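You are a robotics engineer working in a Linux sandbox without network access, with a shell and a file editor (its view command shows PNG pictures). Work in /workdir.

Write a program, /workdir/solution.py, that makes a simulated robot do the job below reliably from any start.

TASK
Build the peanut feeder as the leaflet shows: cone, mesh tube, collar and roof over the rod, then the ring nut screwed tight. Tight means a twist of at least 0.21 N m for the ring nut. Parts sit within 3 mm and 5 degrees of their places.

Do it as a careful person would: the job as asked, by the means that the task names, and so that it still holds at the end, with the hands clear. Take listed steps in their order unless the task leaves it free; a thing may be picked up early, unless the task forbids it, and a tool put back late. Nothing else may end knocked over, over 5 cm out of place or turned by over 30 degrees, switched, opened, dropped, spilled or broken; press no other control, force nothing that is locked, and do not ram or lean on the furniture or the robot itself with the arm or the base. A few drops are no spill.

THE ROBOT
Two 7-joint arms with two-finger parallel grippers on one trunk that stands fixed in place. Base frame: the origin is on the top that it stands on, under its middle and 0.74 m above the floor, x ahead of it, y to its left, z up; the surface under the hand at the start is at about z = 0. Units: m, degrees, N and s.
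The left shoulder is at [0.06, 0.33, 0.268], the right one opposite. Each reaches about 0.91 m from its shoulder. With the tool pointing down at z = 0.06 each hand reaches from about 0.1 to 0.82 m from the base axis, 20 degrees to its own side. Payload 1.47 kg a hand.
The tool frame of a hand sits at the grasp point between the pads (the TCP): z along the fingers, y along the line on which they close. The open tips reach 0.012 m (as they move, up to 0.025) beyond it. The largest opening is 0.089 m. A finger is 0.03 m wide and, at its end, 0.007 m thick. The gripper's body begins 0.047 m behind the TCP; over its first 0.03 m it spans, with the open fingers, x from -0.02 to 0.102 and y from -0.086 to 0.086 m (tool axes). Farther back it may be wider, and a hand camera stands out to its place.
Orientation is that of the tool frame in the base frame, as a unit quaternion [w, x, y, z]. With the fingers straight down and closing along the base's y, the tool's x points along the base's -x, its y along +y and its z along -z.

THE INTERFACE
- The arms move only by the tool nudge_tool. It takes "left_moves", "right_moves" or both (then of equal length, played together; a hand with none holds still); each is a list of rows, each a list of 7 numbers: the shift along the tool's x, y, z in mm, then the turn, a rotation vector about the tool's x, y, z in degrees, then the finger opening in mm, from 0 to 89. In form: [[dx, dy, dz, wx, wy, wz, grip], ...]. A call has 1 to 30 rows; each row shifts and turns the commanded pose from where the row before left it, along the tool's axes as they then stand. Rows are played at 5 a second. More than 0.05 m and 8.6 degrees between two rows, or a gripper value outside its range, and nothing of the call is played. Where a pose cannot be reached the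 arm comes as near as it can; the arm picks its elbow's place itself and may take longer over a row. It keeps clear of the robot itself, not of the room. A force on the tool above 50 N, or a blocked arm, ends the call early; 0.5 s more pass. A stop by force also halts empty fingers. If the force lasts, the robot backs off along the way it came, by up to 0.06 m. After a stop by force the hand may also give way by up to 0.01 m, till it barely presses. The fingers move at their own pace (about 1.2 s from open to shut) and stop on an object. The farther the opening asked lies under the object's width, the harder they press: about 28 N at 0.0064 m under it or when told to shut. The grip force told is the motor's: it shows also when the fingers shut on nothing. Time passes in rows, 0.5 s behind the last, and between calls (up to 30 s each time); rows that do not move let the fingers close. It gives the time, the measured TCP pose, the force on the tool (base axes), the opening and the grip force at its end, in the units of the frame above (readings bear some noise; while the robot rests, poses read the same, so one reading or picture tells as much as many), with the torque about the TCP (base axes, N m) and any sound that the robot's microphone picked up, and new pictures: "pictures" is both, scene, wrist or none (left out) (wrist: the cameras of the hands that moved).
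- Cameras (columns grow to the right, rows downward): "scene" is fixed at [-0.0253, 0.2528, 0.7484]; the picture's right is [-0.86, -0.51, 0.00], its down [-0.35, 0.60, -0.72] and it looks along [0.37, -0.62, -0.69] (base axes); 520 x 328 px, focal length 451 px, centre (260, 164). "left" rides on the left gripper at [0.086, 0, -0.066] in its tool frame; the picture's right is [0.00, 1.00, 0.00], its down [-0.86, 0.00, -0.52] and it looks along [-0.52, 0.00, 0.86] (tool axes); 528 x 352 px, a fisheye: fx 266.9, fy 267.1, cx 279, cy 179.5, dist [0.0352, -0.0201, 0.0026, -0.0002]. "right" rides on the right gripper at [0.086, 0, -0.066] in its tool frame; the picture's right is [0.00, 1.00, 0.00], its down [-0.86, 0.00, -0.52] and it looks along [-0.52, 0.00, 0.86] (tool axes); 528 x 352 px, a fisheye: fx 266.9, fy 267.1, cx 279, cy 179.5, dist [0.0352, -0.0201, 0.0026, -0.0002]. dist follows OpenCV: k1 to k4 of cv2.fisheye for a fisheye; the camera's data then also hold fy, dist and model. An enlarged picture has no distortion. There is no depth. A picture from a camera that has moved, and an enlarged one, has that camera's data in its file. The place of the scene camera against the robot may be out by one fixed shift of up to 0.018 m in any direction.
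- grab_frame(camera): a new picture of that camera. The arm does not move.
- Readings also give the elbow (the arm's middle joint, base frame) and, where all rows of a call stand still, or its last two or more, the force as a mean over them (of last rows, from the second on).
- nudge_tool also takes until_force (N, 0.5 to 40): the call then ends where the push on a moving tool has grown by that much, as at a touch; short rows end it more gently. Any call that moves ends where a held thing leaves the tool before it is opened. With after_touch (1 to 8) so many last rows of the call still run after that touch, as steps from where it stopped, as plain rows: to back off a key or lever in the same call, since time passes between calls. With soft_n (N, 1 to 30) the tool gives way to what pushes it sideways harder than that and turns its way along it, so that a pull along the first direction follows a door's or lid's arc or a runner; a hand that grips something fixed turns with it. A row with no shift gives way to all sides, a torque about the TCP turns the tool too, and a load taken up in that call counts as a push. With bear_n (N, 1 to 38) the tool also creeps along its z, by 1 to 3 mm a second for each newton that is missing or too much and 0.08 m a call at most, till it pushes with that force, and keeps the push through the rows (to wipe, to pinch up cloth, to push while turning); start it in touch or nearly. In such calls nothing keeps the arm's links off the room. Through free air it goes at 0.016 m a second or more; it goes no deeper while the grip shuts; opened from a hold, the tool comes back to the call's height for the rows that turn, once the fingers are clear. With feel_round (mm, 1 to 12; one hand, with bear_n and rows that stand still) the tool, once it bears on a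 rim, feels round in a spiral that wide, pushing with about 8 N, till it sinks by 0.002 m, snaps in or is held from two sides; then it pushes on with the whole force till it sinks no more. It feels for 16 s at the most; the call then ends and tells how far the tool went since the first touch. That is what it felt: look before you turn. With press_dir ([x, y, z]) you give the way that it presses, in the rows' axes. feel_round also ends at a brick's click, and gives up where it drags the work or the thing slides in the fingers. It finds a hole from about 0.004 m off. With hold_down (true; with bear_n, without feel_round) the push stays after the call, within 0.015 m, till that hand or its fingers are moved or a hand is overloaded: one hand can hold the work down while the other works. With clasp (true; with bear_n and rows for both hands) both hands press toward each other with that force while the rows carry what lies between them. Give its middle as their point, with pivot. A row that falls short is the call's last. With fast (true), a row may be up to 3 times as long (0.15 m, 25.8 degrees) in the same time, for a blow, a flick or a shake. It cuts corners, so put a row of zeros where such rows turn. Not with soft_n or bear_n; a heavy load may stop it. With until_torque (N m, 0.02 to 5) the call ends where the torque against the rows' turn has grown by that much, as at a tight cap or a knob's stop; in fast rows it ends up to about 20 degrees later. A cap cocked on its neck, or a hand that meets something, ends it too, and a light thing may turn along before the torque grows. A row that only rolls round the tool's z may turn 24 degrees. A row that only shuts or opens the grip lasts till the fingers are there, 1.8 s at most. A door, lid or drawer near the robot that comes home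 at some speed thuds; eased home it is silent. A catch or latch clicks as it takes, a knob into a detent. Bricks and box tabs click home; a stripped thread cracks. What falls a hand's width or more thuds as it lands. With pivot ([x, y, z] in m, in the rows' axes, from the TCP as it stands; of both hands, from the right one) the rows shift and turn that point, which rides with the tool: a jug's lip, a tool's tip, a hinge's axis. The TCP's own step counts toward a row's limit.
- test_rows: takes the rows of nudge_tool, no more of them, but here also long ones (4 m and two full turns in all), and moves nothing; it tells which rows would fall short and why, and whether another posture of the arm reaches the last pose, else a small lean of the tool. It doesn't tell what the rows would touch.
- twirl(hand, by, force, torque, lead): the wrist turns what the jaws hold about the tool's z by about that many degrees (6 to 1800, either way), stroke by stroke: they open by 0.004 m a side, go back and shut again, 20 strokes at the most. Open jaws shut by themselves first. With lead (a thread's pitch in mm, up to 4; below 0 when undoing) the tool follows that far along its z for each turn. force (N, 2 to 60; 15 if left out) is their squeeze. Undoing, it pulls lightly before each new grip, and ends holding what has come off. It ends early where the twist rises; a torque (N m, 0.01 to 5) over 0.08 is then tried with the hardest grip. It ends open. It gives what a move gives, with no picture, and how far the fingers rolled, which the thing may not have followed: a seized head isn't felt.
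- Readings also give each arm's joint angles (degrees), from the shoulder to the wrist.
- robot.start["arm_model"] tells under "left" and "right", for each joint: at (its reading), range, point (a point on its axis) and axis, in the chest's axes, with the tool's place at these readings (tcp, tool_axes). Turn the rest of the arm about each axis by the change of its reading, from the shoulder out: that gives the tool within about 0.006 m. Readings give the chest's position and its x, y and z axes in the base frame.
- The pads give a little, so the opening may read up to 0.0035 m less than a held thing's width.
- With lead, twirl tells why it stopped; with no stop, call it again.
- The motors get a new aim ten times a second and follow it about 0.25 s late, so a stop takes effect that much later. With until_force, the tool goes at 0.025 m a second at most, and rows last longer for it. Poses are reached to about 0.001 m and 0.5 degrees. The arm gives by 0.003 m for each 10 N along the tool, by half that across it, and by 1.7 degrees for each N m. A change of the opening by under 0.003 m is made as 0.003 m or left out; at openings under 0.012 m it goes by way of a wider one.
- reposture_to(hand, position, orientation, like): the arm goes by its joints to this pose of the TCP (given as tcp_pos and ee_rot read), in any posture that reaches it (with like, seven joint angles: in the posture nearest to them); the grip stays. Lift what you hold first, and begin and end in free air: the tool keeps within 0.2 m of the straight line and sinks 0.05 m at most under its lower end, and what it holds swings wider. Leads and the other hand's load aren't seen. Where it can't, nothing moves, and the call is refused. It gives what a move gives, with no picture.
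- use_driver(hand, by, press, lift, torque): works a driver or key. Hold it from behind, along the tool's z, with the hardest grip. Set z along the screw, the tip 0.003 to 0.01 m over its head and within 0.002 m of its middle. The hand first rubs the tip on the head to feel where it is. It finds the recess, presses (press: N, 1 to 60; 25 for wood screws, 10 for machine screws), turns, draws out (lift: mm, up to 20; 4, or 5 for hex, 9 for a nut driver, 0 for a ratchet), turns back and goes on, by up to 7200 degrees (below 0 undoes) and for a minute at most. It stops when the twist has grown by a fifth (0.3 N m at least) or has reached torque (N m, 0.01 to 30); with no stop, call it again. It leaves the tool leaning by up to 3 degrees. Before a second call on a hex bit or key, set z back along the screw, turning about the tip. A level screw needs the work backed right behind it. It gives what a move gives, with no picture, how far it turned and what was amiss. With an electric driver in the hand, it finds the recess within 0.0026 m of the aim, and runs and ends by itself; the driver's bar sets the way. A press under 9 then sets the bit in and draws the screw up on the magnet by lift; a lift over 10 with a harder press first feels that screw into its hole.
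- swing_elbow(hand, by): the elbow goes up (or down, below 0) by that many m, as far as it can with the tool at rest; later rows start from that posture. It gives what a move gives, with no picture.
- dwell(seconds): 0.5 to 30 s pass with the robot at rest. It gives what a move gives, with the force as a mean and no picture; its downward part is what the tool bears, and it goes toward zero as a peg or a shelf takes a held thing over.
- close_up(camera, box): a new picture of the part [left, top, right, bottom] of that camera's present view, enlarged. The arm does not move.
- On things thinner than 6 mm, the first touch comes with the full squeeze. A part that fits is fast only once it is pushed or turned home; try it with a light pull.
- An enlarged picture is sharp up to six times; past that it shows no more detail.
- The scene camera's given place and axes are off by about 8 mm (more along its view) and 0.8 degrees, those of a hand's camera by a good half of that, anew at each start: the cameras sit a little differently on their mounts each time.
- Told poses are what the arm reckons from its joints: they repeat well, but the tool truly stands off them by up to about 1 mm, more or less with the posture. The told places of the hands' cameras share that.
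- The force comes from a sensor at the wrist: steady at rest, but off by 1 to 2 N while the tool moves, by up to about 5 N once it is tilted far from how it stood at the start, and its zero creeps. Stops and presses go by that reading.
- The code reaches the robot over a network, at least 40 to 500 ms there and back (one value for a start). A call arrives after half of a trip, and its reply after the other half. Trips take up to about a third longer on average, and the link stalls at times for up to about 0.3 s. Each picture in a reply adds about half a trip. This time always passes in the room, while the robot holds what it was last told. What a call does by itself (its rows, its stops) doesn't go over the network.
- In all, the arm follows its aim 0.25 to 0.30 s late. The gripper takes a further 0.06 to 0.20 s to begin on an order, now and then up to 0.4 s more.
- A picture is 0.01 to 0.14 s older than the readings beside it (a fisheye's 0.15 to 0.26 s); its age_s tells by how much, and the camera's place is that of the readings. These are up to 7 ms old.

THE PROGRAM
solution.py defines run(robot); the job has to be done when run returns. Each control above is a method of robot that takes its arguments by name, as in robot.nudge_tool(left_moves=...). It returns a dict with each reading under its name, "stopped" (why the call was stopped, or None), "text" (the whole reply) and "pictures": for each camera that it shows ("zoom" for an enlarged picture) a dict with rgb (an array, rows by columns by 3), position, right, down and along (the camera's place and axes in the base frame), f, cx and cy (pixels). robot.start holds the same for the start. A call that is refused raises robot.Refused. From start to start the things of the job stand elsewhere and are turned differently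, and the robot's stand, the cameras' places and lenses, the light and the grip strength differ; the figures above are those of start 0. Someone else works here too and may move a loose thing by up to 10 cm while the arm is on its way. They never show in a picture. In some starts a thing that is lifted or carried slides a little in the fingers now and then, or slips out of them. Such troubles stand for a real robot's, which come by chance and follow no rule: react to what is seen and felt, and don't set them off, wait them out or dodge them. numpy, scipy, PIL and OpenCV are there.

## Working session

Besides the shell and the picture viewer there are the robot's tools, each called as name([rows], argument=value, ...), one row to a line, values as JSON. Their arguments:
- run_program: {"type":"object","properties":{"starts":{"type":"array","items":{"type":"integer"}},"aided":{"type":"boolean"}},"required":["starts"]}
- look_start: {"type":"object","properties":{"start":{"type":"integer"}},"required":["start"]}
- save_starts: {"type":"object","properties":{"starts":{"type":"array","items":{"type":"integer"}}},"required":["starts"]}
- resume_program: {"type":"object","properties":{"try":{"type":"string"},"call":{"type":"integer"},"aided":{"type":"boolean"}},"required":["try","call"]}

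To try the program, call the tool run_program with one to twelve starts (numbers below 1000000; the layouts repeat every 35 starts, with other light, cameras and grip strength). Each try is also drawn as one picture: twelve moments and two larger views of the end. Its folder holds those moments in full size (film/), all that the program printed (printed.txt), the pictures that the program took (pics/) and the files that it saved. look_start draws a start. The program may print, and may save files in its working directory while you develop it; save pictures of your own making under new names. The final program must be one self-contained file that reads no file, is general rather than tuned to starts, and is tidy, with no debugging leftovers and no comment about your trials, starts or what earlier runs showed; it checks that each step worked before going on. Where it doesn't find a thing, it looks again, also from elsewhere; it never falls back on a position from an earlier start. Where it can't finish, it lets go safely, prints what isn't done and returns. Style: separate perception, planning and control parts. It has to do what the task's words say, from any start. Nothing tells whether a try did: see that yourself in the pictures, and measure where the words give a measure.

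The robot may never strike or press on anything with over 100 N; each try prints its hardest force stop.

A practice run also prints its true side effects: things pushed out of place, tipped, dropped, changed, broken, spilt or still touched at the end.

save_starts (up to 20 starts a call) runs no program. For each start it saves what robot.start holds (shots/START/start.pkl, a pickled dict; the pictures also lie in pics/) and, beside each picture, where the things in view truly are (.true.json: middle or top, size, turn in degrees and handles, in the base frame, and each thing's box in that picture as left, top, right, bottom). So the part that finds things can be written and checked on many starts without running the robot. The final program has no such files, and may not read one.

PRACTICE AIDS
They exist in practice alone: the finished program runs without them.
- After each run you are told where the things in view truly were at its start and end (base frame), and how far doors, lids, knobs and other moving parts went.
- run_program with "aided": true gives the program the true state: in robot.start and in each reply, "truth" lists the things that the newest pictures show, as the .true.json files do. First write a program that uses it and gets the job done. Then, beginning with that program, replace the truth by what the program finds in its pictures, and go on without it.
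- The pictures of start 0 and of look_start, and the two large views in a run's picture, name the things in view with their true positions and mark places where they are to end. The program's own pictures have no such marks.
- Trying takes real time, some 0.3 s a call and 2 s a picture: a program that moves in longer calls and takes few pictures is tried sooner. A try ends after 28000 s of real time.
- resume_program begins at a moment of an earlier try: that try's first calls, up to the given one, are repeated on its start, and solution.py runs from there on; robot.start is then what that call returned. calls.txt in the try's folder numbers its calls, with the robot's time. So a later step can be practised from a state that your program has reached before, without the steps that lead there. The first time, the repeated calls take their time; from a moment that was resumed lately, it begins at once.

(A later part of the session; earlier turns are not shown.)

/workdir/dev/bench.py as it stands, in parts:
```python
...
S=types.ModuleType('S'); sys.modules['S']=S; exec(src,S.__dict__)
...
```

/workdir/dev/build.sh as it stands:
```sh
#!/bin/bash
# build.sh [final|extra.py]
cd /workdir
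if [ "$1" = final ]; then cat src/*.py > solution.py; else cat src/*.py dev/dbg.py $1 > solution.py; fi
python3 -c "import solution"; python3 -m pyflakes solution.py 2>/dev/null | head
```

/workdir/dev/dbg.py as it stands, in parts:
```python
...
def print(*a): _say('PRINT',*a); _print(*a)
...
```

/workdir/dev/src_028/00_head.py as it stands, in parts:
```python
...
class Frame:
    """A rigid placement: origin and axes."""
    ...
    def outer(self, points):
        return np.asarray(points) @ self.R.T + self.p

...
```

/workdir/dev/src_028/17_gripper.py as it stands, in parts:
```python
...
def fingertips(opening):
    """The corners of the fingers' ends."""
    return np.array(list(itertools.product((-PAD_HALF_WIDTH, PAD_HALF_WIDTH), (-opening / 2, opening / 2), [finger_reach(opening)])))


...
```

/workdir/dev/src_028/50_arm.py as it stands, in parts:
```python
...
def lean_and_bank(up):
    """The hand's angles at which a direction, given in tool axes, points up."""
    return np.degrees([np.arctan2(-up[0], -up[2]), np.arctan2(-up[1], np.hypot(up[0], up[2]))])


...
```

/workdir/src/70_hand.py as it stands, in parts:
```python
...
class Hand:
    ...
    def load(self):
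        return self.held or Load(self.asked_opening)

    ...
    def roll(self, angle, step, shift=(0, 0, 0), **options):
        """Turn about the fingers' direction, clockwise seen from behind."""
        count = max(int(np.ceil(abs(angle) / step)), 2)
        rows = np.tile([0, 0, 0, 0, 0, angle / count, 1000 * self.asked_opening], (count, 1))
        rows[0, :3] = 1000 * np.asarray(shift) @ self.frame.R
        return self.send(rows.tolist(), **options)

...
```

```bash
cd /workdir && cat dev/t_nutstat.py dev/nut.py dev/sh.sh dev/sum.py; cd dev && OMP_NUM_THREADS=1 python3 t_nutstat.py | tail -70
```

```text
from bench import *
import glob,re
from scipy.spatial.transform import Rotation
rows=[]
for run in sorted(glob.glob('/workdir/runs/0[2-9]*'))[:]:
    try: L=pickle.load(open(run+'/log.pkl','rb'))
    except Exception: continue
    last=None
    for i,(n,kw,r) in enumerate(L):
        t=[x for x in r.get('truth',[]) if x['name']=='ring nut']
        if n=='nudge_tool' and 'right_moves' in kw and len(kw['right_moves'])==1 and not any(kw['right_moves'][0]) and last and r['right_tcp_pos'][2]<.04 and np.linalg.norm(np.subtract(r['right_tcp_pos'],last['centre']))<.04:
            j=i-1
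            while 'right_tcp_pos' not in L[j][2]: j-=1
            b=L[j][2]
            if 0.04<b['right_grip_width']<0.046 and last['tilt']>90:
                F=S.Frame(np.array(b['right_tcp_pos']),Rotation.from_quat(np.roll(b['right_ee_rot'],-1)).as_matrix())
                R=S.turn([0,0,last['yaw']])@S.turn([last['tilt'],0,0]); c=np.array(last['centre'])+R[:,2]*.004; c[2]=.0057
                loc=F.inner(c); lean,bank=S.lean_and_bank(F.R[2]); toward=-F.R[:,2]@S.unit(R[:,2]*[1,1,0])
                lost=None
                for k in range(i+1,min(i+40,len(L))):
                    m=L[k][1].get('right_moves')
                    if m and m[-1][6]>0: break
                    if 'right_grip_width' in L[k][2] and L[k][2]['right_grip_width']<.02: lost=k-i; break
                print(run[-11:],i,'lean %3.0f %s bank %.1f'%(lean,'ring' if toward>0 else 'foot',bank),'tilt',last['tilt'],'x %5.1f y %4.1f depth %.1f'%(1000*loc[0],1000*loc[1],1000*(S.finger_reach(.03)-loc[2])),'yawerr %.0f'%S.wrap(S.bearing(F.R[:,1])-last['yaw'],90),'w %.1f Fz %.1f'%(1000*r['right_grip_width'],r['right_contact_force'][2]-b['right_contact_force'][2]),'lost %s'%lost if lost else '')
        if t: last=t[0]
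"""nut.py RUN from to [name]: key events with the true place of a part"""
import pickle,sys,re
run='/workdir/runs/'+sys.argv[1]; a,b=int(sys.argv[2]),int(sys.argv[3]); name=sys.argv[4] if len(sys.argv)>4 else 'ring nut'
L=pickle.load(open(run+'/log.pkl','rb')); last=None
for l in open(run+'/dbg.txt'):
    m=re.match(r'\[(\d+)\]',l)
    if not m or not a<=int(m[1])<=b: continue
    i=int(m[1]); t=[x for x in L[i][2].get('truth',[]) if x['name']==name]; t=t and (t[0]['centre'],t[0]['yaw'],t[0]['tilt'])
    key=re.search(r'PRINT|NOWAY|set_fing|stopped|route|lay_aside<|fit measure',l) and not re.search('rise<|travel<',l)
    if key:
        l=re.sub(' +',' ',l.strip()); l=re.sub(r'stopped in row (\d+).*',r'STOP\1',l); l=re.sub(r"\{'until_force': (\d+)\}",r'uf\1',l); l=re.sub(r' JOINTS.*',' J',l); l=re.sub(r' cpu \d+| Tz \S+| t [\d.]+|nudge |\.0\b','',l).replace(', ',',')
        print(l[:130],'<<%s>>'%(t,) if t and t!=last else ''); last=t or last
#!/bin/bash
# sh.sh RUN from to : compact dbg
d=/workdir/runs/$1
awk -F'[][]' -v a=${2:-0} -v b=${3:-9999} '($2+0>=a && $2+0<=b) || $0 !~ /^\[/' $d/dbg.txt | grep -v -E "arrived; joint miss [0-3] |nudge travel.*w [0-9.]+ +$" | sed -E "s/ +/ /g; s/'until_force': /uf/; s/stopped in row ([0-9]+) \(right hand\): /STOP\1 /; s/<<lambda>//; s/nudge //; s/, /,/g; s/the force on the tool changed by as much as asked.*/touch/" | cut -c1-${4:-170}
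# sum.py RUNGLOB : one line per run: end state vs. goal and key events
import sys,glob,pickle,re,os,numpy as np
for run in sorted(glob.glob('/workdir/runs/%s*'%sys.argv[1]),key=lambda r:(r.split('_start')[0],int(re.findall(r'start(\d+)',r)[0]))):
    if not os.path.exists(run+'/dbg.txt'): print(run,'no dbg'); continue
    t=open(run+'/dbg.txt').read().split('\n')
    ev=[l for l in t if 'PRINT' in l or 'heard' in l or 'Traceback' in l or ('stopped in' in l and 'as was asked' not in l and 'torque grew' not in l)]
    out=[]
    for l in ev:
        n=l.split(']')[0][1:]
        if 'PRINT' in l: out.append(n+':'+l.split('PRINT ')[1].replace('Trying again to ','').replace('put on the ','').replace('The feeder is built; the nut was tightened with','OK').split(': ',1)[-1][:60])
        elif 'Traceback' in l: out.append(n+':CRASH')
        else: out.append(n+':'+(re.findall(r'heard: [\w ]+',l) or [''])[0]+'/'+(re.findall(r'hand\): ([^;]{0,30})',l) or [''])[0])
    o=[]
    for e in out:
        if not o or o[-1].split(':',1)[1]!=e.split(':',1)[1]: o.append(e)
    print(os.path.basename(run),t[-2].split('] ')[1],'|',' | '.join(o))
/020_start0 194 lean  15 ring bank 0.0 tilt 104 x   7.2 y -0.9 depth 3.9 yawerr -3 w 30.0 Fz 0.7 
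/022_start0 143 lean  15 ring bank 0.0 tilt 104 x   7.5 y  0.3 depth 3.8 yawerr -0 w 30.0 Fz 0.8 
/022_start2 145 lean  -8 foot bank 0.1 tilt 104 x  -1.3 y -0.7 depth 3.5 yawerr 0 w 30.0 Fz 0.9 
/022_start5 145 lean  25 ring bank -0.2 tilt 104 x  11.1 y -0.1 depth 4.1 yawerr 0 w 30.0 Fz 0.7 
/023_start6 140 lean -25 foot bank 0.1 tilt 104 x  -9.9 y  0.9 depth 3.8 yawerr -0 w 29.9 Fz 0.5 
/023_start6 157 lean  15 ring bank 0.1 tilt 104 x   7.8 y  0.3 depth 3.6 yawerr -2 w 29.9 Fz 0.5 
/023_start7 154 lean -25 foot bank -0.2 tilt 104 x -10.2 y  1.2 depth 3.9 yawerr 1 w 30.0 Fz 1.5 lost 2
/023_start7 180 lean -45 foot bank -0.4 tilt 104 x  -6.8 y  0.2 depth -0.5 yawerr 3 w 30.0 Fz 0.3 lost 1
/023_start9 160 lean  -8 foot bank -0.0 tilt 104 x  -2.7 y -0.4 depth 3.3 yawerr -0 w 30.0 Fz 0.8 
/024_start4 149 lean  15 ring bank 0.3 tilt 104 x   8.3 y  0.0 depth 3.1 yawerr -0 w 30.0 Fz 0.3 
/024_start7 139 lean -25 foot bank -0.0 tilt 104 x  -9.3 y  0.8 depth 3.2 yawerr 1 w 30.0 Fz 0.4 lost 2
/024_start7 154 lean  15 foot bank 0.3 tilt 104 x   1.3 y -0.3 depth 2.2 yawerr 1 w 30.0 Fz 0.3 lost 1
/024_start7 169 lean  15 foot bank 0.2 tilt 104 x   1.0 y -0.1 depth 2.1 yawerr 0 w 30.0 Fz 1.4 
/025_start1 137 lean  15 ring bank -0.1 tilt 104 x   8.3 y  1.1 depth 3.6 yawerr -1 w 30.1 Fz 0.9 
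/025_start1 202 lean  15 ring bank -0.2 tilt 104 x   8.3 y  1.7 depth 4.3 yawerr -1 w 29.6 Fz 1.2 
025_start10 130 lean   0 ring bank -0.2 tilt 104 x   0.2 y  0.1 depth 5.2 yawerr 0 w 30.0 Fz 0.1 
025_start12 150 lean  25 foot bank -0.2 tilt 104 x   8.4 y  0.6 depth 2.8 yawerr 1 w 30.0 Fz 0.4 
025_start12 169 lean   0 ring bank -0.1 tilt 104 x   0.4 y  0.4 depth 6.1 yawerr -1 w 29.5 Fz 0.3 
025_start22 177 lean  15 ring bank 0.1 tilt 104 x   7.7 y  1.1 depth 3.3 yawerr -1 w 29.9 Fz 0.6 
/025_start3 145 lean   0 foot bank 0.1 tilt 104 x  -2.3 y  0.7 depth 5.8 yawerr 1 w 30.0 Fz 0.7 
/025_start3 179 lean  15 ring bank -0.1 tilt 104 x   9.7 y  0.6 depth 4.6 yawerr 1 w 30.0 Fz 0.3 lost 1
/025_start3 193 lean  -8 ring bank -0.2 tilt 104 x -14.9 y -2.7 depth 6.1 yawerr 1 w 30.0 Fz 0.3 
/025_start3 220 lean  -8 ring bank -0.0 tilt 104 x -13.5 y -0.9 depth 6.5 yawerr 1 w 30.0 Fz 0.8 lost 1
/025_start3 234 lean -15 foot bank -0.1 tilt 96 x  -6.3 y  0.6 depth 4.7 yawerr -1 w 5.6 Fz 1.0 
027_start17 132 lean  15 ring bank 0.1 tilt 104 x   6.6 y  1.1 depth 3.1 yawerr -0 w 30.0 Fz 0.4 
027_start19 132 lean  35 ring bank -0.2 tilt 104 x  10.8 y  1.2 depth 3.3 yawerr 1 w 30.1 Fz 0.5 
027_start27 148 lean  15 foot bank -0.1 tilt 104 x   7.6 y -0.3 depth 3.4 yawerr -0 w 30.0 Fz 0.5 
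027_start27 168 lean  -8 foot bank -0.1 tilt 104 x  -5.7 y  0.7 depth 4.2 yawerr -0 w 29.6 Fz 0.8 
/027_start3 275 lean  15 foot bank -0.2 tilt 104 x   7.8 y  0.8 depth 3.6 yawerr 1 w 30.0 Fz 0.3 lost 1
/027_start3 291 lean  15 foot bank -0.3 tilt 104 x   7.1 y -1.7 depth 4.5 yawerr 1 w 30.0 Fz 0.4 
/027_start3 310 lean   8 ring bank -0.0 tilt 104 x   8.4 y  0.1 depth 5.8 yawerr 1 w 29.5 Fz 0.5 lost 1
/027_start3 344 lean   8 ring bank 0.1 tilt 104 x   7.8 y -0.3 depth 5.5 yawerr 0 w 30.0 Fz 0.5 
/027_start8 181 lean  15 ring bank -0.5 tilt 104 x   8.4 y -0.3 depth 4.0 yawerr -0 w 30.0 Fz 0.3 
028_start12 152 lean  25 foot bank 0.1 tilt 104 x   9.6 y  1.4 depth 3.7 yawerr 1 w 30.0 Fz 0.9 
028_start12 171 lean   0 ring bank -0.1 tilt 104 x   1.2 y  0.4 depth 5.9 yawerr 1 w 29.5 Fz 1.3 lost 1
028_start12 186 lean  -0 foot bank -0.3 tilt 104 x   0.7 y  0.4 depth 6.1 yawerr 1 w 29.5 Fz 0.2 
028_start34 187 lean  25 ring bank -0.4 tilt 104 x  10.2 y -0.3 depth 3.5 yawerr -1 w 30.1 Fz 0.4 
/032_start1 148 lean  15 ring bank -0.1 tilt 104 x   9.4 y  1.6 depth 4.0 yawerr -1 w 30.1 Fz 1.3 
032_start14 180 lean  15 ring bank -0.1 tilt 104 x   8.2 y  0.3 depth 4.0 yawerr -0 w 30.1 Fz 1.1 
032_start22 421 lean  25 ring bank -0.1 tilt 104 x   7.7 y  0.5 depth 2.6 yawerr -0 w 16.7 Fz 3.6 
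032_start22 437 lean -45 ring bank 0.1 tilt 104 x  -9.6 y  0.3 depth 1.8 yawerr 1 w 5.5 Fz 2.3 
032_start22 452 lean  35 ring bank -0.1 tilt 104 x   9.3 y  0.3 depth 2.6 yawerr -0 w 5.5 Fz 2.2 
032_start22 468 lean -45 ring bank -0.0 tilt 104 x  -9.4 y  0.0 depth 1.6 yawerr 1 w 5.5 Fz 0.7 
032_start22 484 lean  45 foot bank -0.3 tilt 104 x   3.1 y  0.6 depth -4.2 yawerr -0 w 5.5 Fz 3.2 
032_start22 505 lean  25 foot bank -0.1 tilt 104 x   0.4 y  1.8 depth -1.0 yawerr 0 w 29.9 Fz 0.3 lost 2
032_start27 151 lean  15 foot bank -0.1 tilt 104 x   7.8 y -0.1 depth 3.5 yawerr 0 w 30.0 Fz 0.1 
032_start27 172 lean  -8 foot bank -0.0 tilt 104 x  -3.8 y  1.0 depth 4.1 yawerr -1 w 29.6 Fz 0.7 
032_start29 161 lean  45 ring bank 0.2 tilt 104 x  10.5 y  0.2 depth 2.9 yawerr -0 w 5.6 Fz 2.5 
032_start29 182 lean -60 foot bank -0.4 tilt 104 x  -7.5 y  0.3 depth -3.1 yawerr 0 w 28.8 Fz 4.0 lost 1
032_start29 204 lean  25 ring bank 0.0 tilt 104 x   8.5 y -0.5 depth 2.8 yawerr -1 w 16.8 Fz 2.6 
032_start29 234 lean  25 ring bank 0.0 tilt 104 x   8.9 y -0.2 depth 2.9 yawerr 0 w 30.0 Fz 0.6 lost 21
032_start34 165 lean  -8 foot bank 0.3 tilt 104 x  -5.8 y  1.1 depth 4.3 yawerr 1 w 30.1 Fz 1.7 
033_start29 49 lean -15 ring bank -0.0 tilt 96 x  -8.4 y -0.2 depth 1.9 yawerr -0 w 16.4 Fz 2.5 
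033_start29 63 lean -15 ring bank 0.2 tilt 96 x -13.9 y  0.0 depth 3.1 yawerr -0 w 16.8 Fz 1.7 
033_start29 77 lean  25 ring bank -0.0 tilt 96 x  13.8 y  0.0 depth 3.1 yawerr 0 w 16.8 Fz 2.3 
033_start29 98 lean -45 ring bank -0.1 tilt 96 x -13.3 y  1.7 depth 2.0 yawerr -0 w 5.6 Fz 1.6 
```

```bash
cd /workdir && python3 dev/nut.py 032_start22 265 540 | cut -c1-200
```

```text
[269] fit measure_on_feeder dish [189.1,-226.7,-0.1] match 0.90 err [-0.9,1.3,-0.1] tilt 0/0 <<([0.165, -0.382, 0.007], -149.0, 104)>>
[269] fit measure_on_feeder roof [189.6,-227,114] match 0.89 err [-0.4,0.9,-0] tilt 0.2/0 
[269] route to [259,-356,192,-165,-30,0] cost 22.6 min 22.2 total 25.8 J 
[279] PRINT Trying again to put on the ring nut: the hand did not get through (fell short). 
[280] route to [148,-371,245,-26,0,0] cost 2.7 min 2.2 total 5.3 J 
[290] route to [259,-357,192,15,30,0] cost 23.4 min 22.2 total 26.9 
[297] PRINT Trying again to put on the ring nut: the hand did not get through (fell short). 
[298] route to [159,-375,304,-26,0,0] cost 2.2 min 2.2 total 4.8 
[301] route to [322,-340,192,-165,-45,0] cost 31.2 min 28.2 total 34.3 
[309] PRINT Trying again to put on the ring nut: the hand did not get through (fell short). 
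[310] route to [148,-371,245,-26,0,0] cost 2.6 min 2.2 total 5.2 J 
[319] route to [325,-339,196,15,45,0] cost 31.6 min 30 total 35.2 
[326] PRINT Trying again to put on the ring nut: the hand did not get through (fell short). 
[327] route to [159,-375,304,-26,0,0] cost 2.2 min 2.2 total 5 
[330] route to [328,-382,192,-180,-45,0] cost 35.9 min 35.9 total 40 
[339] reach_in<pick<fetch 10 uf3 p [172.4,-383.5,24] F [0.4,0.1,0.5] w 68.9 STOP10 
[341] set_fingers<pick<fetch 1 p [171.6,-383.1,27.8] F [-0.1,-0.2,-0.4] w 38.5 
[342] lay_aside<fetch<put_on 11 uf10 p [250.5,-371,28.7] F [-0.3,-0.1,-0.4] w 38.5 <<([0.244, -0.369, 0.008], -149.0, 104)>>
[343] set_fingers<release<lay_aside 1 p [250.5,-371,28.7] F [-0.1,0,-0.3] w 53.9 <<([0.244, -0.369, 0.007], -149.0, 104)>>
[344] route to [241,-362,304,-52,0,0] cost 1.5 min 1.5 total 2.5 
[347] route to [330,-320,192,-150,-30,0] cost 20.5 min 20.5 total 21.2 
[355] reach_in<pick<fetch 10 uf3 p [246.9,-368.7,24] F [0.5,0.5,0.3] w 69.3 STOP10 
[357] set_fingers<pick<fetch 1 p [252.4,-368.3,33.5] F [1.1,-0.9,17.2] w 15.6 <<([0.244, -0.359, 0.007], -150.0, 101)>>
[358] lay_aside<fetch<put_on 11 uf10 p [255.2,-368.4,35.7] F [0.4,0.1,8.1] w 12.3 STOP2 <<([0.247, -0.357, 0.008], -150.0, 93)>>
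[359] set_fingers<release<lay_aside 1 p [255,-368.4,35.8] F [0.2,0,-0.3] w 28.4 <<([0.246, -0.356, 0.007], -149.0, 104)>>
[360] route to [243,-349,245,-72,0,0] cost 2 min 1.5 total 2.4 
[363] route to [331,-307,192,-150,-30,0] cost 21.3 min 18.2 total 21.7 
[371] reach_in<pick<fetch 10 uf3 p [249.8,-355,24] F [0.4,0.5,0.1] w 68.4 STOP10 
[373] set_fingers<pick<fetch 1 p [254.1,-354.9,34.9] F [0.2,-0.3,10.1] w 21.6 <<([0.242, -0.351, 0.008], -149.0, 97)>>
[374] lay_aside<fetch<put_on 11 uf10 p [255.1,-354.7,36.7] F [0.4,0.8,8.4] w 12.1 STOP2 <<([0.241, -0.347, 0.008], -148.0, 92)>>
[375] set_fingers<release<lay_aside 1 p [254.8,-354.5,36.6] F [0.1,0.2,-0.6] w 27.5 <<([0.24, -0.347, 0.008], -149.0, 96)>>
[376] route to [246,-347,304,-68,0,0] cost 1.3 min 1.3 total 1.6 
[379] route to [403,-347,192,-180,-45,0] cost 21.3 min 21.3 total 21.7 
[387] reach_in<pick<fetch 10 uf3 p [245.6,-348.1,23.9] F [0,0.4,0.1] w 69.3 STOP10 
[389] set_fingers<pick<fetch 1 p [246.7,-348.4,28] F [0.1,0.3,-0.6] w 38.5 <<([0.241, -0.347, 0.008], -149.0, 95)>>
[390] lay_aside<fetch<put_on 11 uf10 p [320.5,-377,29.4] F [-0.4,0.1,-0.6] w 38.5 <<([0.315, -0.375, 0.009], -149.0, 95)>>
[391] set_fingers<release<lay_aside 1 p [320.6,-376.9,29.4] F [-0.4,0.2,-1] w 54.8 <<([0.315, -0.375, 0.008], -149.0, 96)>>
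[392] route to [363,-322,296,-130,-12,0] cost 3.2 min 2.6 total 3.3 
[395] route to [342,-282,192,-105,-30,0] cost 20.4 min 20.1 total 20.4 
[403] reach_in<pick<fetch 11 uf3 p [317.5,-373.4,24.2] F [-0.3,0.3,0.7] w 68.9 STOP11 
[405] set_fingers<pick<fetch 1 p [318.1,-373.3,29.6] F [0,0.3,2.4] w 17.6 <<([0.317, -0.373, 0.017], -145.0, 79)>>
[406] lay_aside<fetch<put_on 11 uf10 p [396.3,-390,29.9] F [0.2,0,-0.4] w 17.6 <<([0.396, -0.39, 0.018], -145.0, 79)>>
[407] set_fingers<release<lay_aside 1 p [396,-390.1,30] F [0.2,-0.2,-0.4] w 33.7 <<([0.391, -0.389, 0.011], 176.0, 84)>>
[408] PRINT Trying again to put on the ring nut: no grip on the ring nut reaches the rod. <<([0.39, -0.383, 0.007], 156.0, 104)>>
[408] route to [397,-319,296,-90,-12,0] cost 2.6 min 2.6 total 2.7 
[411] route to [426,-306,196,65,25,0] cost 3.5 min 1.6 total 5.9 
[419] reach_in<pick<fetch 10 uf3 p [390.8,-376.8,28.1] F [0.2,0,0.4] w 42.9 STOP7 
[421] set_fingers<pick<fetch 1 p [392.3,-376.8,30.4] F [-0.1,0.6,3.3] w 16.7 <<([0.388, -0.386, 0.013], 140.0, 81)>>
[422] set_fingers<pick<fetch 1 p [391.3,-376.5,28.4] F [0,0,-0.2] w 42.9 <<([0.395, -0.386, 0.008], 154.0, 95)>>
[422] PRINT Trying again to put on the ring nut: the fingers missed the ring nut. 
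[423] route to [414,-314,296,-109,-12,0] cost 2.8 min 2.8 total 3.2 <<([0.398, -0.386, 0.007], 158.0, 104)>>
[427] route to [462,-225,196,-111,-45,0] cost 6.8 min 6 total 6.8 
[435] reach_in<pick<fetch 11 uf3 p [404,-374,27.5] F [0.5,0.5,0] w 42.9 STOP9 
[437] set_fingers<pick<fetch 1 p [403.5,-374,28.9] F [1.7,0.2,2.2] w 5.5 STOP1 <<([0.396, -0.394, 0.015], -110.0, 84)>>
[438] set_fingers<pick<fetch 1 p [403.2,-374,28.8] F [0.8,0.2,-0.1] w 42.9 <<([0.385, -0.392, 0.011], 176.0, 83)>>
[438] PRINT Trying again to put on the ring nut: the fingers missed the ring nut. 
[439] route to [400,-314,296,-89,-12,0] cost 2.6 min 2.6 total 2.7 <<([0.381, -0.386, 0.007], 161.0, 104)>>
[442] route to [424,-267,196,70,35,0] cost 10.7 min 5.5 total 12.4 
[450] reach_in<pick<fetch 11 uf3 p [383.5,-377.5,28.3] F [0,0.3,0.4] w 42.9 STOP8 
[452] set_fingers<pick<fetch 1 p [384,-377,29.8] F [0.8,1.3,2] w 5.5 <<([0.378, -0.394, 0.014], 71.0, 74)>>
[453] set_fingers<pick<fetch 1 p [383.2,-378,29.2] F [0.4,0.5,-0.1] w 42.9 <<([0.388, -0.397, 0.011], 143.0, 83)>>
[453] PRINT Trying again to put on the ring nut: the fingers missed the ring nut. 
[454] route to [407,-319,296,-110,-12,0] cost 2.8 min 2.8 total 3.4 <<([0.394, -0.395, 0.007], 159.0, 104)>>
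[458] route to [455,-233,196,-111,-45,0] cost 15.2 min 5 total 15.3 
[466] reach_in<pick<fetch 10 uf3 p [399.4,-383.4,27.6] F [0.4,0,0.1] w 42.9 STOP7 
[468] set_fingers<pick<fetch 1 p [398.9,-382.3,29.7] F [0.5,0.6,0.5] w 5.5 STOP1 <<([0.391, -0.404, 0.015], -85.0, 89)>>
[469] set_fingers<pick<fetch 1 p [399,-382.3,29.7] F [0.7,0.4,-0.1] w 42.9 <<([0.399, -0.411, 0.011], -37.0, 83)>>
[469] PRINT Trying again to put on the ring nut: the fingers missed the ring nut. 
[470] route to [398,-323,296,-91,-12,0] cost 2.6 min 2.6 total 2.6 <<([0.406, -0.41, 0.007], -23.0, 104)>>
[473] route to [473,-249,196,68,45,0] cost 11.4 min 2.5 total 13.9 
[482] reach_in<pick<fetch 10 uf3 p [411,-396.9,27.4] F [0.2,0,0.4] w 42.9 STOP8 
[484] set_fingers<pick<fetch 1 p [411.5,-396.3,29.4] F [1.7,0.2,2.7] w 5.5 <<([0.401, -0.42, 0.015], -113.0, 104)>>
[485] set_fingers<pick<fetch 1 p [410.3,-396.1,28.2] F [0.4,0.1,0.2] w 42.9 <<([0.386, -0.419, 0.007], -23.0, 103)>>
[485] PRINT Trying again to put on the ring nut: the fingers missed the ring nut. 
[486] route to [412,-337,296,-93,-12,0] cost 2.4 min 2.4 total 3.4 <<([0.386, -0.419, 0.007], -23.0, 104)>>
[489] route to [417,-340,196,68,25,0] cost 9.6 min 2.4 total 15.1 J 
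[503] reach_in<pick<fetch 10 uf3 p [387,-412.2,28] F [0.3,0.1,-0.2] w 42.9 STOP8 
[505] set_fingers<pick<fetch 1 p [386.8,-413.3,29] F [0.4,0.4,0] w 29.9 <<([0.385, -0.418, 0.007], -22.0, 104)>>
[506] route to [245,-87,377,67,25,0] cost 2.5 min 2.5 total 4 <<([0.416, -0.342, 0.201], -22.0, 104)>>
[508] set_fingers<release<check_hold 1 p [374.7,-212.1,285.3] F [-0.1,0,-0.1] w 16.1 <<([0.211, -0.196, 0.018], -137.0, 105)>>
[508] PRINT Trying again to put on the ring nut: the ring nut slipped out of the fingers. 
[508] route to [461,-182,391,20,12,0] cost 1.6 min 1.6 total 1.8 
[512] route to [472,-204,299,17,12,0] cost 1 min 1 total 1.3 
[515] NOWAY from [ 0.472 -0.204 0.299 16.969 11.686 0.235] [ 7. 0. 10. 103. 0. 88. 0.] min cost 328.7 [ 0.372 -0.196 0.192 -180. - 
[515] PRINT Trying again to put on the ring nut: no room for the arm. 
[515] PRINT Stopped: could not put on the ring nut. Not done: put on the ring nut,tighten the nut. 
```

```bash
cd /workdir && bash dev/sh.sh 032_start22 274 310 230 | grep -v "fit <lambda>"; python3 - <<'E'
import pickle
L=pickle.load(open('/workdir/runs/032_start22/log.pkl','rb'))
for i in range(274,281):
    print(i,L[i][0],L[i][2]['text'][:700].replace('\n',' | ')); print()
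E
```

```text
[276] go<pick<fetch 5 {uf10} t 520.2 p [193.3,-373.7,72.3] F [0.1,0.2,-0.3] Tz 0.04 w 68.4 
[278] go<pick<fetch 1 t 521.7 p [180.2,-378.4,54.8] F [-0.2,0.1,0.0] Tz 0.04 w 68.4 
[279] go<reach_in<pick 6 {uf8} t 523.3 p [175.1,-380.3,44.1] F [0.1,0.0,-0.4] Tz 0.03 w 68.4 
[279] PRINT Trying again to put on the ring nut: the hand did not get through (fell short).
[280] rise<travel<view 9 t 526.1 p [223.0,-368.0,191.6] F [-0.3,-0.1,-0.8] Tz 0.02 w 68.4 
[280] route to [148.0,-371.0,245.0,-26.0,0.0,0.0] cost 2.7 min 2.2 total 5.3 JOINTS [[-36,-40,31,153,5,90,148],[-16,-76,2,141,9,81,50],[-25,-88,0,163,0,105,1]] cpu 87
[281] repos go_by_joints<travel<view 0 t 528.6 p [253.8,-366.7,229.9] F [0.2,-0.2,-0.6] Tz 0.0 w 68.4 
[282] repos go_by_joints<travel<view 0 t 530.1 p [275.6,-361.7,276.4] F [0.2,-0.3,-0.3] Tz -0.02 w 68.4 
[283] repos go_by_joints<travel<view 0 t 531.6 p [286.9,-354.7,328.9] F [0.5,0.2,-0.2] Tz -0.03 w 68.4 
[284] repos go_by_joints<travel<view 0 t 532.9 p [284.9,-347.5,385.8] F [0.6,-0.1,-0.1] Tz -0.03 w 68.4 
[285] repos go_by_joints<travel<view 0 t 534.3 p [269.6,-343.2,442.6] F [0.7,0.2,-0.3] Tz -0.05 w 68.4 
[286] repos go_by_joints<travel<view 0 t 535.6 p [235.1,-359.1,369.5] F [0.6,0.4,0.5] Tz -0.04 w 68.4 
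[287] repos go_by_joints<travel<view 0 t 536.9 p [194.4,-368.5,303.7] F [0.5,0.3,-0.2] Tz -0.01 w 68.4 
[288] repos go_by_joints<travel<view 0 t 538.2 p [147.5,-370.5,245.9] F [0.2,0.0,-0.1] Tz 0.01 w 68.4 
[290] route to [259.0,-357.0,192.0,15.0,30.0,0.0] cost 23.4 min 22.2 total 26.9 cpu 100
[294] go<pick<fetch 5 {uf10} t 561.7 p [191.6,-374.4,72.1] F [-0.3,0.3,-0.3] Tz 0.05 w 68.4 
[296] go<pick<fetch 1 t 563.3 p [182.7,-378.1,54.7] F [0.0,0.2,-0.3] Tz 0.04 w 68.4 
[297] go<reach_in<pick 6 {uf8} t 564.9 p [174.4,-379.7,43.6] F [0.2,-0.2,-0.1] Tz 0.0 w 68.4 
[297] PRINT Trying again to put on the ring nut: the hand did not get through (fell short).
[298] rise<travel<view 10 t 568.6 p [257.0,-357.6,191.2] F [0.0,-0.2,-0.2] Tz 0.0 w 68.4 
[298] route to [159.0,-375.0,304.0,-26.0,0.0,0.0] cost 2.2 min 2.2 total 4.8 cpu 100
[301] route to [322.0,-340.0,192.0,-165.0,-45.0,0.0] cost 31.2 min 28.2 total 34.3 cpu 113
[304] arrived; joint miss 4 [-93. -53. 84. 124. 21. 104. 130.]
[306] go<pick<fetch 6 {uf10} t 602.7 p [204.6,-370.8,63.2] F [0.2,-0.1,-0.4] Tz 0.02 w 68.4 
[308] go<pick<fetch 1 t 604.3 p [190.5,-377.2,49.3] F [0.1,0.1,-0.2] Tz 0.05 w 68.4 
[309] go<reach_in<pick 6 {uf8} t 606.1 p [176.7,-379.3,37.4] F [0.0,0.0,-0.4] Tz 0.04 w 68.4 
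[309] PRINT Trying again to put on the ring nut: the hand did not get through (fell short).
[310] rise<travel<view 10 t 609.0 p [258.2,-358.9,192.2] F [0.0,-0.1,-0.4] Tz 0.02 w 68.4 
[310] route to [148.0,-371.0,245.0,-26.0,0.0,0.0] cost 2.6 min 2.2 total 5.2 JOINTS [[-82,-55,74,138,19,102,126],[-29,-39,30,124,10,90,56],[-25,-88,0,163,0,105,1]] cpu 115
274 test_rows every row is in reach

275 grab_frame taken

276 nudge_tool time: 520.2 | left_tcp_pos: [0.35, 0.3301, 0.359] | left_ee_rot: [0.002, -0.173, 0.985, -0.001] | left_contact_force: [0.2, 0.0, 0.0] | left_ft_torque: [-0.01, 0.05, 0.01] | left_grip_width: 0.0889 | left_finger_force: 0.0 | left_joint angles: [7.5, -36.5, -5.1, 127.5, -2.9, 88.6, -156.6] | left_elbow: [-0.071, 0.352, 0.535] | right_tcp_pos: [0.1933, -0.3737, 0.0723] | right_ee_rot: [-0.257, -0.126, 0.957, -0.034] | right_contact_force: [0.1, 0.2, -0.3] | right_ft_torque: [-0.01, 0.04, 0.04] | right_grip_width: 0.0684 | right_finger_force: 0.1 | right_joint angles: [-36.6, -30.3, 37.7, 169.3, 7.7, 64.4, 152.4] | right_elbow: [-0.0109, -0.237, 0.542] | right joints allow a turn about the tool's z of: [50.0, -360.0] | chest posi

277 close_up 5.30 times; it has an f, cx and cy of its own

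278 nudge_tool time: 521.7 | left_tcp_pos: [0.35, 0.3301, 0.359] | left_ee_rot: [0.002, -0.173, 0.985, -0.001] | left_contact_force: [0.3, 0.1, 0.0] | left_ft_torque: [-0.02, 0.05, 0.01] | left_grip_width: 0.0889 | left_finger_force: 0.1 | left_joint angles: [7.5, -36.5, -5.1, 127.5, -2.9, 88.6, -156.6] | left_elbow: [-0.071, 0.352, 0.535] | right_tcp_pos: [0.1802, -0.3784, 0.0548] | right_ee_rot: [-0.258, -0.126, 0.957, -0.033] | right_contact_force: [-0.2, 0.1, 0.0] | right_ft_torque: [0.01, -0.02, 0.04] | right_grip_width: 0.0684 | right_finger_force: 0.1 | right_joint angles: [-37.3, -28.9, 38.2, 172.5, 7.5, 60.0, 152.4] | right_elbow: [-0.0038, -0.24, 0.545] | right joints allow a turn about the tool's z of: [10.0, -10.0] | chest positi

279 nudge_tool time: 523.3 | left_tcp_pos: [0.35, 0.3301, 0.359] | left_ee_rot: [0.002, -0.173, 0.985, -0.001] | left_contact_force: [0.3, 0.0, -0.1] | left_ft_torque: [0.0, 0.06, 0.01] | left_grip_width: 0.0889 | left_finger_force: 0.0 | left_joint angles: [7.5, -36.5, -5.1, 127.5, -2.9, 88.6, -156.6] | left_elbow: [-0.071, 0.352, 0.535] | right_tcp_pos: [0.1751, -0.3803, 0.0441] | right_ee_rot: [-0.257, -0.126, 0.957, -0.034] | right_contact_force: [0.1, 0.0, -0.4] | right_ft_torque: [0.01, 0.05, 0.03] | right_grip_width: 0.0684 | right_finger_force: 0.1 | right_joint angles: [-38.1, -26.9, 38.8, 173.9, 7.0, 56.7, 153.0] | right_elbow: [0.005, -0.2451, 0.5478] | right hand out of reach, approached as far as the arm can: row 4 (row 4: the

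280 nudge_tool time: 526.1 | left_tcp_pos: [0.35, 0.3301, 0.359] | left_ee_rot: [0.002, -0.173, 0.985, -0.001] | left_contact_force: [0.4, 0.0, 0.0] | left_ft_torque: [0.0, 0.07, 0.01] | left_grip_width: 0.0889 | left_finger_force: 0.0 | left_joint angles: [7.5, -36.5, -5.1, 127.5, -2.9, 88.6, -156.6] | left_elbow: [-0.071, 0.352, 0.535] | right_tcp_pos: [0.223, -0.368, 0.1916] | right_ee_rot: [-0.257, -0.126, 0.958, -0.034] | right_contact_force: [-0.3, -0.1, -0.8] | right_ft_torque: [0.01, 0.03, 0.02] | right_grip_width: 0.0684 | right_finger_force: 0.0 | right_joint angles: [-36.0, -40.4, 31.2, 153.3, 4.7, 89.5, 147.9] | right_elbow: [-0.0497, -0.2161, 0.5202] | right joints allow a turn about the tool's z of: [40.0, -360.0] | chest posit
```

```bash
cd /workdir && python3 - <<'E'
import pickle,numpy as np
L=pickle.load(open('/workdir/runs/032_start22/log.pkl','rb'))
print(L[0][2]['arm_model']['right']['range'])
for i in (279,297,309,326):
    r=L[i][2]; print(i,r['right_joint angles'],[l for l in r['text'].split('\n') if 'out of reach' in l])
for i in range(269,330):
    if L[i][0]=='test_rows': print(i,np.round(L[i][1]['right_moves'],1).tolist(),L[i][2]['text'])
E
bash dev/sh.sh 032_start22 269 277 200
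```

```text
[[-175.0, 175.0], [-116.0, 118.0], [-175.0, 175.0], [-3.0, 181.0], [-175.0, 175.0], [-95.0, 178.0], [-175.0, 175.0]]
279 [-38.1, -26.9, 38.8, 173.9, 7.0, 56.7, 153.0] ["right hand out of reach, approached as far as the arm can: row 4 (row 4: the arm would meet the robot's body; short by 0.004 m and 0.0 degrees)"]
297 [-13.8, -23.0, 8.7, 174.3, -8.7, 56.6, -15.0] ["right hand out of reach, approached as far as the arm can: row 4 (row 4: the arm would meet the robot's body; short by 0.005 m and 0.0 degrees)"]
309 [-82.7, -55.0, 96.7, 159.7, 38.4, 76.6, 126.3] ["right hand out of reach, approached as far as the arm can: row 5 (row 5: the arm would meet the robot's body; short by 0.004 m and 0.0 degrees)"]
326 [-13.7, -1.5, 11.3, 162.0, -13.2, 63.9, -6.6] ["right hand out of reach, approached as far as the arm can: row 6 (row 6: the arm would meet the robot's body; short by 0.005 m and 0.0 degrees)"]
274 [[0.2, 0.3, 138.6, -0.2, 0.2, -0.1, 68.8], [-0.0, 0.0, 50.0, 0.0, 0.0, 0.0, 68.8]] every row is in reach
292 [[-0.3, -0.4, 138.0, 0.0, 0.2, 0.1, 68.8], [0.0, 0.0, 50.0, 0.0, 0.0, 0.0, 68.8]] every row is in reach
304 [[-5.1, 0.6, 176.6, 0.0, 0.0, -0.1, 68.8], [-0.0, 0.0, 50.0, 0.0, 0.0, 0.0, 68.8]] every row is in reach
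321 [[7.0, -1.3, 180.6, 0.1, 0.2, -0.1, 68.8], [-0.0, -0.0, 50.0, 0.0, 0.0, 0.0, 68.8]] every row is in reach
[269] fit measure_on_feeder dish [189.1,-226.7,-0.1] match 0.90 err [-0.9,1.3,-0.1] tilt 0.0/0
[269] fit measure_on_feeder roof [189.6,-227.0,114.0] match 0.89 err [-0.4,0.9,-0.0] tilt 0.2/0
[269] route to [259.0,-356.0,192.0,-165.0,-30.0,0.0] cost 22.6 min 22.2 total 25.8 JOINTS [[32,-18,34,125,-4,97,153],[-9,-16,26,121,-11,90,148],[-38,-32,36,147,5,88,152]] cpu 85
[270] repos go_by_joints<travel<hover_over 0 t 508.5 p [311.8,-153.1,278.8] F [0.4,-0.2,-0.2] Tz -0.03 w 38.5 
[271] repos go_by_joints<travel<hover_over 0 t 509.9 p [391.6,-280.9,290.4] F [-0.4,-0.4,-0.2] Tz 0.01 w 38.5 
[272] repos go_by_joints<travel<hover_over 0 t 511.9 p [328.8,-325.1,241.9] F [-0.1,-0.3,-0.2] Tz -0.01 w 38.5 
[273] repos go_by_joints<travel<hover_over 0 t 513.2 p [259.3,-356.2,192.1] F [0.1,-0.1,-0.3] Tz 0.01 w 38.5 
[276] go<pick<fetch 5 {uf10} t 520.2 p [193.3,-373.7,72.3] F [0.1,0.2,-0.3] Tz 0.04 w 68.4 
[277] fit <lambda> ring nut [174.6,-397.5,12.0] match 0.82 err [-0.1,0.7,0.2] tilt 104.2/104 yaw -149/-149.0
```

```bash
cd /workdir && bash dev/build.sh && cat dev/bench.py | head -30 && cat > dev/t_body.py <<'E'
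from bench import *
import glob
from scipy.spatial.transform import Rotation
out=[]
for run in sorted(glob.glob('/workdir/runs/0[2-9]*')):
    try: L=pickle.load(open(run+'/log.pkl','rb'))
    except Exception: continue
    for i,(n,kw,r) in enumerate(L):
        if n=='nudge_tool' and 'right_moves' in kw and r['right_tcp_pos'][2]<.3:
            F=S.Frame(np.array(r['right_tcp_pos']),Rotation.from_quat(np.roll(r['right_ee_rot'],-1)).as_matrix())
            P=F.outer(S.fingertips(.089)*[1,(44.5+7)/44.5,1]); d=np.hypot(P[:,0]-.06,P[:,1]+.33); k=d.argmin()
            P2=F.outer(S.fingertips(r['right_grip_width'])+np.sign(S.fingertips(.05))*[0,.007,0]); d2=np.hypot(P2[:,0]-.06,P2[:,1]+.33)
            body="meet the robot's body" in r['text']
            if d[k]<.09 or body: out.append((d[k],run[-11:],i,'open %.0f z %.0f own %.0f z %.0f w %.0f'%(1000*d[k],1000*P[k,2],1000*d2.min(),1000*P2[d2.argmin(),2],1000*r['right_grip_width']),'lean %.0f'%S.lean_and_bank(F.R[2])[0],'j4 %.0f'%r['right_joint angles'][3],'BODY' if body else ''))
for o in sorted(out): print(*o[1:])
E
cd dev && OMP_NUM_THREADS=1 python3 t_body.py | head -80
```

```text
# bench.py RUNGLOB [filter] : rerun logged fits with the current source
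import sys,pickle,glob,os,types,time,numpy as np,cv2
src=''.join(open(f).read() for f in sorted(glob.glob('/workdir/src/*.py')))
S=types.ModuleType('S'); sys.modules['S']=S; exec(src,S.__dict__)
SH={s.name:s for s in (S.DISH,S.ROD,*S.PARTS)}
TN={'dish':'feeder dish','cone':'feeder cone','mesh tube':'mesh tube','collar':'tube collar','roof':'feeder roof','ring nut':'ring nut'}
def load(run): return pickle.load(open(run+'/log.pkl','rb')),pickle.load(open(run+'/fits.pkl','rb'))
def setup(L,r):
    F=lambda f:S.Frame(*f); mount=F(r['mount']); pics=[]
    for i,free in r['pics']:
        d=L[i][2]['pictures']; p=S.Picture(d.get('zoom') or d['right'],mount,r['wood']); p.free=np.unpackbits(free)[:p.free.size].reshape(p.free.shape).astype(np.float32); pics.append(p)
    things=[S.Thing([(SH[n],h) for n,h in l],F(pl),db,ax,me and tuple(SH[n] for n in me)) for l,pl,db,ax,me in r['things']]
    return things,pics,mount,[(SH[n],F(f)) for n,f in r['obs']]
def truth(L,r):
    i=r['pics'][-1][0]
    T={}
    for k in range(i+1):
        for t in L[k][2].get('truth') or []: T[t['name']]=t
    return T
def err(T,t):
    sh,pl=t.bodies()[0]; tr=T.get(TN[sh.name])
    if not tr: return np.full(3,np.nan),np.nan
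    return 1000*(pl.outer((0.079 if sh is S.DISH else .0195 if sh is S.NUT else sh.height/2)*S.UP)-tr['centre']),pl.tilt-tr['tilt']
def refit(L,r,hook=None):
    things,pics,mount,obs=setup(L,r); reach=r['reach']
    if hook: reach=hook(r,things,pics) or reach
    fit=S.Fit(things,pics,mount,r['cert'],obs).run(reach,r.get('shifts',())); return things,pics,obs,fit
def tile(r,things,pics,obs,size,label='',crop=False):
    p=pics[-1]; im=p.rgb.copy(); im=(255*(im/255.)**.75).astype(np.uint8); im[p.free<.5]=im[p.free<.5]*0.6+np.array([0,0,60]); k=size/max(im.shape[:2])
    im=cv2.resize(im,None,fx=k,fy=k,interpolation=cv2.INTER_AREA if k<1 else cv2.INTER_CUBIC); t=np.zeros((size,size,3),np.uint8); t[:im.shape[0],:im.shape[1]]=im[:size,:size]
/032_start1 92 open 52 z 44 own 71 z 36 w 38 lean 50 j4 166 
/032_start1 93 open 52 z 44 own 81 z 36 w 18 lean 50 j4 166 
/032_start1 91 open 54 z 44 own 73 z 36 w 38 lean 50 j4 167 
/025_start1 85 open 55 z 40 own 68 z 30 w 38 lean 35 j4 176 
/025_start1 87 open 56 z 41 own 77 z 30 w 18 lean 35 j4 175 
/025_start1 86 open 56 z 40 own 69 z 30 w 38 lean 35 j4 175 
/032_start1 90 open 68 z 63 own 81 z 56 w 38 lean 50 j4 163 
/025_start1 84 open 70 z 65 own 79 z 55 w 38 lean 35 j4 172 
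/023_start1 91 open 73 z 198 own 85 z 189 w 38 lean 42 j4 157 
/023_start1 89 open 74 z 79 own 85 z 70 w 38 lean 42 j4 166 
028_start22 263 open 74 z 79 own 86 z 43 w 0 lean 0 j4 175 
028_start22 264 open 75 z 54 own 86 z 19 w 0 lean 0 j4 176 
028_start22 247 open 75 z 54 own 87 z 19 w 0 lean -0 j4 175 
028_start22 265 open 75 z 54 own 87 z 19 w 0 lean 0 j4 176 
028_start22 245 open 75 z 81 own 87 z 45 w 0 lean 0 j4 175 
028_start22 246 open 75 z 54 own 88 z 18 w 0 lean -0 j4 175 
028_start22 255 open 75 z 55 own 87 z 20 w 0 lean 0 j4 176 
028_start22 254 open 75 z 81 own 87 z 45 w 0 lean 0 j4 175 
028_start22 256 open 75 z 55 own 87 z 19 w 0 lean 0 j4 175 
027_start27 39 open 75 z 53 own 68 z 44 w 38 lean 42 j4 167 BODY
028_start22 208 open 76 z 82 own 89 z 46 w 0 lean 0 j4 174 
028_start22 199 open 77 z 80 own 89 z 44 w 0 lean -0 j4 174 
028_start22 210 open 77 z 54 own 90 z 19 w 0 lean 0 j4 174 
028_start22 209 open 77 z 56 own 90 z 20 w 0 lean 0 j4 175 
028_start22 200 open 78 z 55 own 91 z 19 w 0 lean 0 j4 175 
027_start19 131 open 78 z 28 own 100 z 19 w 43 lean 35 j4 178 
027_start19 132 open 78 z 28 own 107 z 18 w 30 lean 35 j4 178 
027_start19 129 open 78 z 32 own 101 z 23 w 43 lean 35 j4 178 
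028_start22 201 open 78 z 54 own 92 z 19 w 0 lean -0 j4 174 
028_start22 190 open 79 z 81 own 92 z 45 w 0 lean 0 j4 174 
027_start19 130 open 80 z 27 own 102 z 18 w 43 lean 35 j4 178 
/025_start1 82 open 80 z 82 own 86 z 72 w 38 lean 35 j4 169 
028_start22 192 open 81 z 54 own 95 z 18 w 0 lean 0 j4 174 
028_start22 191 open 82 z 55 own 95 z 19 w 0 lean 0 j4 174 
/032_start1 88 open 82 z 76 own 92 z 68 w 38 lean 50 j4 159 
028_start22 173 open 82 z 56 own 96 z 20 w 0 lean -0 j4 173 
028_start22 182 open 82 z 57 own 96 z 21 w 0 lean -0 j4 174 
028_start22 172 open 83 z 80 own 96 z 45 w 0 lean -0 j4 173 
028_start22 174 open 83 z 55 own 97 z 19 w 0 lean -0 j4 173 
028_start22 183 open 83 z 56 own 96 z 20 w 0 lean -0 j4 174 
028_start22 181 open 83 z 80 own 96 z 44 w 0 lean 0 j4 173 
032_start22 297 open 83 z 41 own 84 z 35 w 68 lean 30 j4 174 BODY
027_start19 128 open 83 z 53 own 103 z 43 w 43 lean 35 j4 175 
027_start27 49 open 83 z 47 own 70 z 37 w 38 lean 35 j4 172 
027_start27 50 open 84 z 47 own 70 z 37 w 38 lean 35 j4 172 
027_start27 51 open 84 z 47 own 70 z 36 w 18 lean 35 j4 172 
032_start22 279 open 84 z 41 own 85 z 36 w 68 lean -30 j4 174 BODY
028_start29 196 open 84 z 45 own 107 z 37 w 43 lean 45 j4 172 
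028_start29 198 open 84 z 45 own 107 z 37 w 43 lean 45 j4 172 BODY
028_start29 160 open 84 z 46 own 107 z 38 w 43 lean 45 j4 173 
028_start29 192 open 84 z 46 own 107 z 37 w 43 lean 45 j4 174 BODY
028_start29 162 open 84 z 46 own 107 z 38 w 43 lean 45 j4 173 BODY
028_start29 172 open 84 z 45 own 108 z 37 w 43 lean 45 j4 174 
028_start29 174 open 84 z 45 own 108 z 37 w 43 lean 45 j4 174 BODY
028_start29 184 open 84 z 45 own 108 z 37 w 43 lean 45 j4 174 
028_start29 190 open 84 z 46 own 108 z 38 w 43 lean 45 j4 174 
028_start29 178 open 84 z 45 own 108 z 37 w 43 lean 45 j4 174 
028_start29 180 open 84 z 45 own 108 z 37 w 43 lean 45 j4 174 BODY
028_start29 150 open 84 z 45 own 108 z 37 w 43 lean 45 j4 173 BODY
028_start29 148 open 84 z 45 own 108 z 36 w 43 lean 45 j4 173 
028_start29 186 open 84 z 45 own 108 z 37 w 43 lean 45 j4 174 BODY
028_start29 142 open 84 z 44 own 108 z 36 w 43 lean 45 j4 173 
028_start22 227 open 85 z 89 own 102 z 47 w 0 lean -1 j4 151 
028_start29 144 open 85 z 44 own 108 z 36 w 43 lean 45 j4 173 BODY
032_start22 326 open 85 z 40 own 84 z 35 w 68 lean 45 j4 162 BODY
028_start29 166 open 85 z 44 own 108 z 36 w 43 lean 45 j4 173 
028_start29 168 open 85 z 44 own 108 z 36 w 43 lean 45 j4 173 BODY
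028_start29 154 open 85 z 46 own 109 z 37 w 43 lean 45 j4 173 
032_start22 309 open 85 z 39 own 85 z 35 w 68 lean -45 j4 160 BODY
028_start29 136 open 85 z 45 own 109 z 37 w 43 lean 45 j4 173 
028_start22 228 open 85 z 52 own 103 z 10 w 0 lean -0 j4 150 
028_start29 138 open 85 z 45 own 109 z 37 w 43 lean 45 j4 173 BODY
028_start29 202 open 85 z 45 own 109 z 37 w 43 lean 45 j4 172 
028_start22 229 open 85 z 52 own 103 z 10 w 0 lean -0 j4 150 
028_start29 204 open 85 z 45 own 109 z 37 w 43 lean 45 j4 172 BODY
027_start19 126 open 86 z 70 own 104 z 60 w 43 lean 35 j4 172 
028_start29 156 open 86 z 45 own 109 z 37 w 43 lean 45 j4 173 BODY
028_start22 230 open 87 z 53 own 105 z 10 w 0 lean -0 j4 150 
028_start22 163 open 88 z 80 own 102 z 45 w 0 lean -0 j4 172 
028_start22 164 open 88 z 55 own 103 z 19 w 0 lean -0 j4 172 
```

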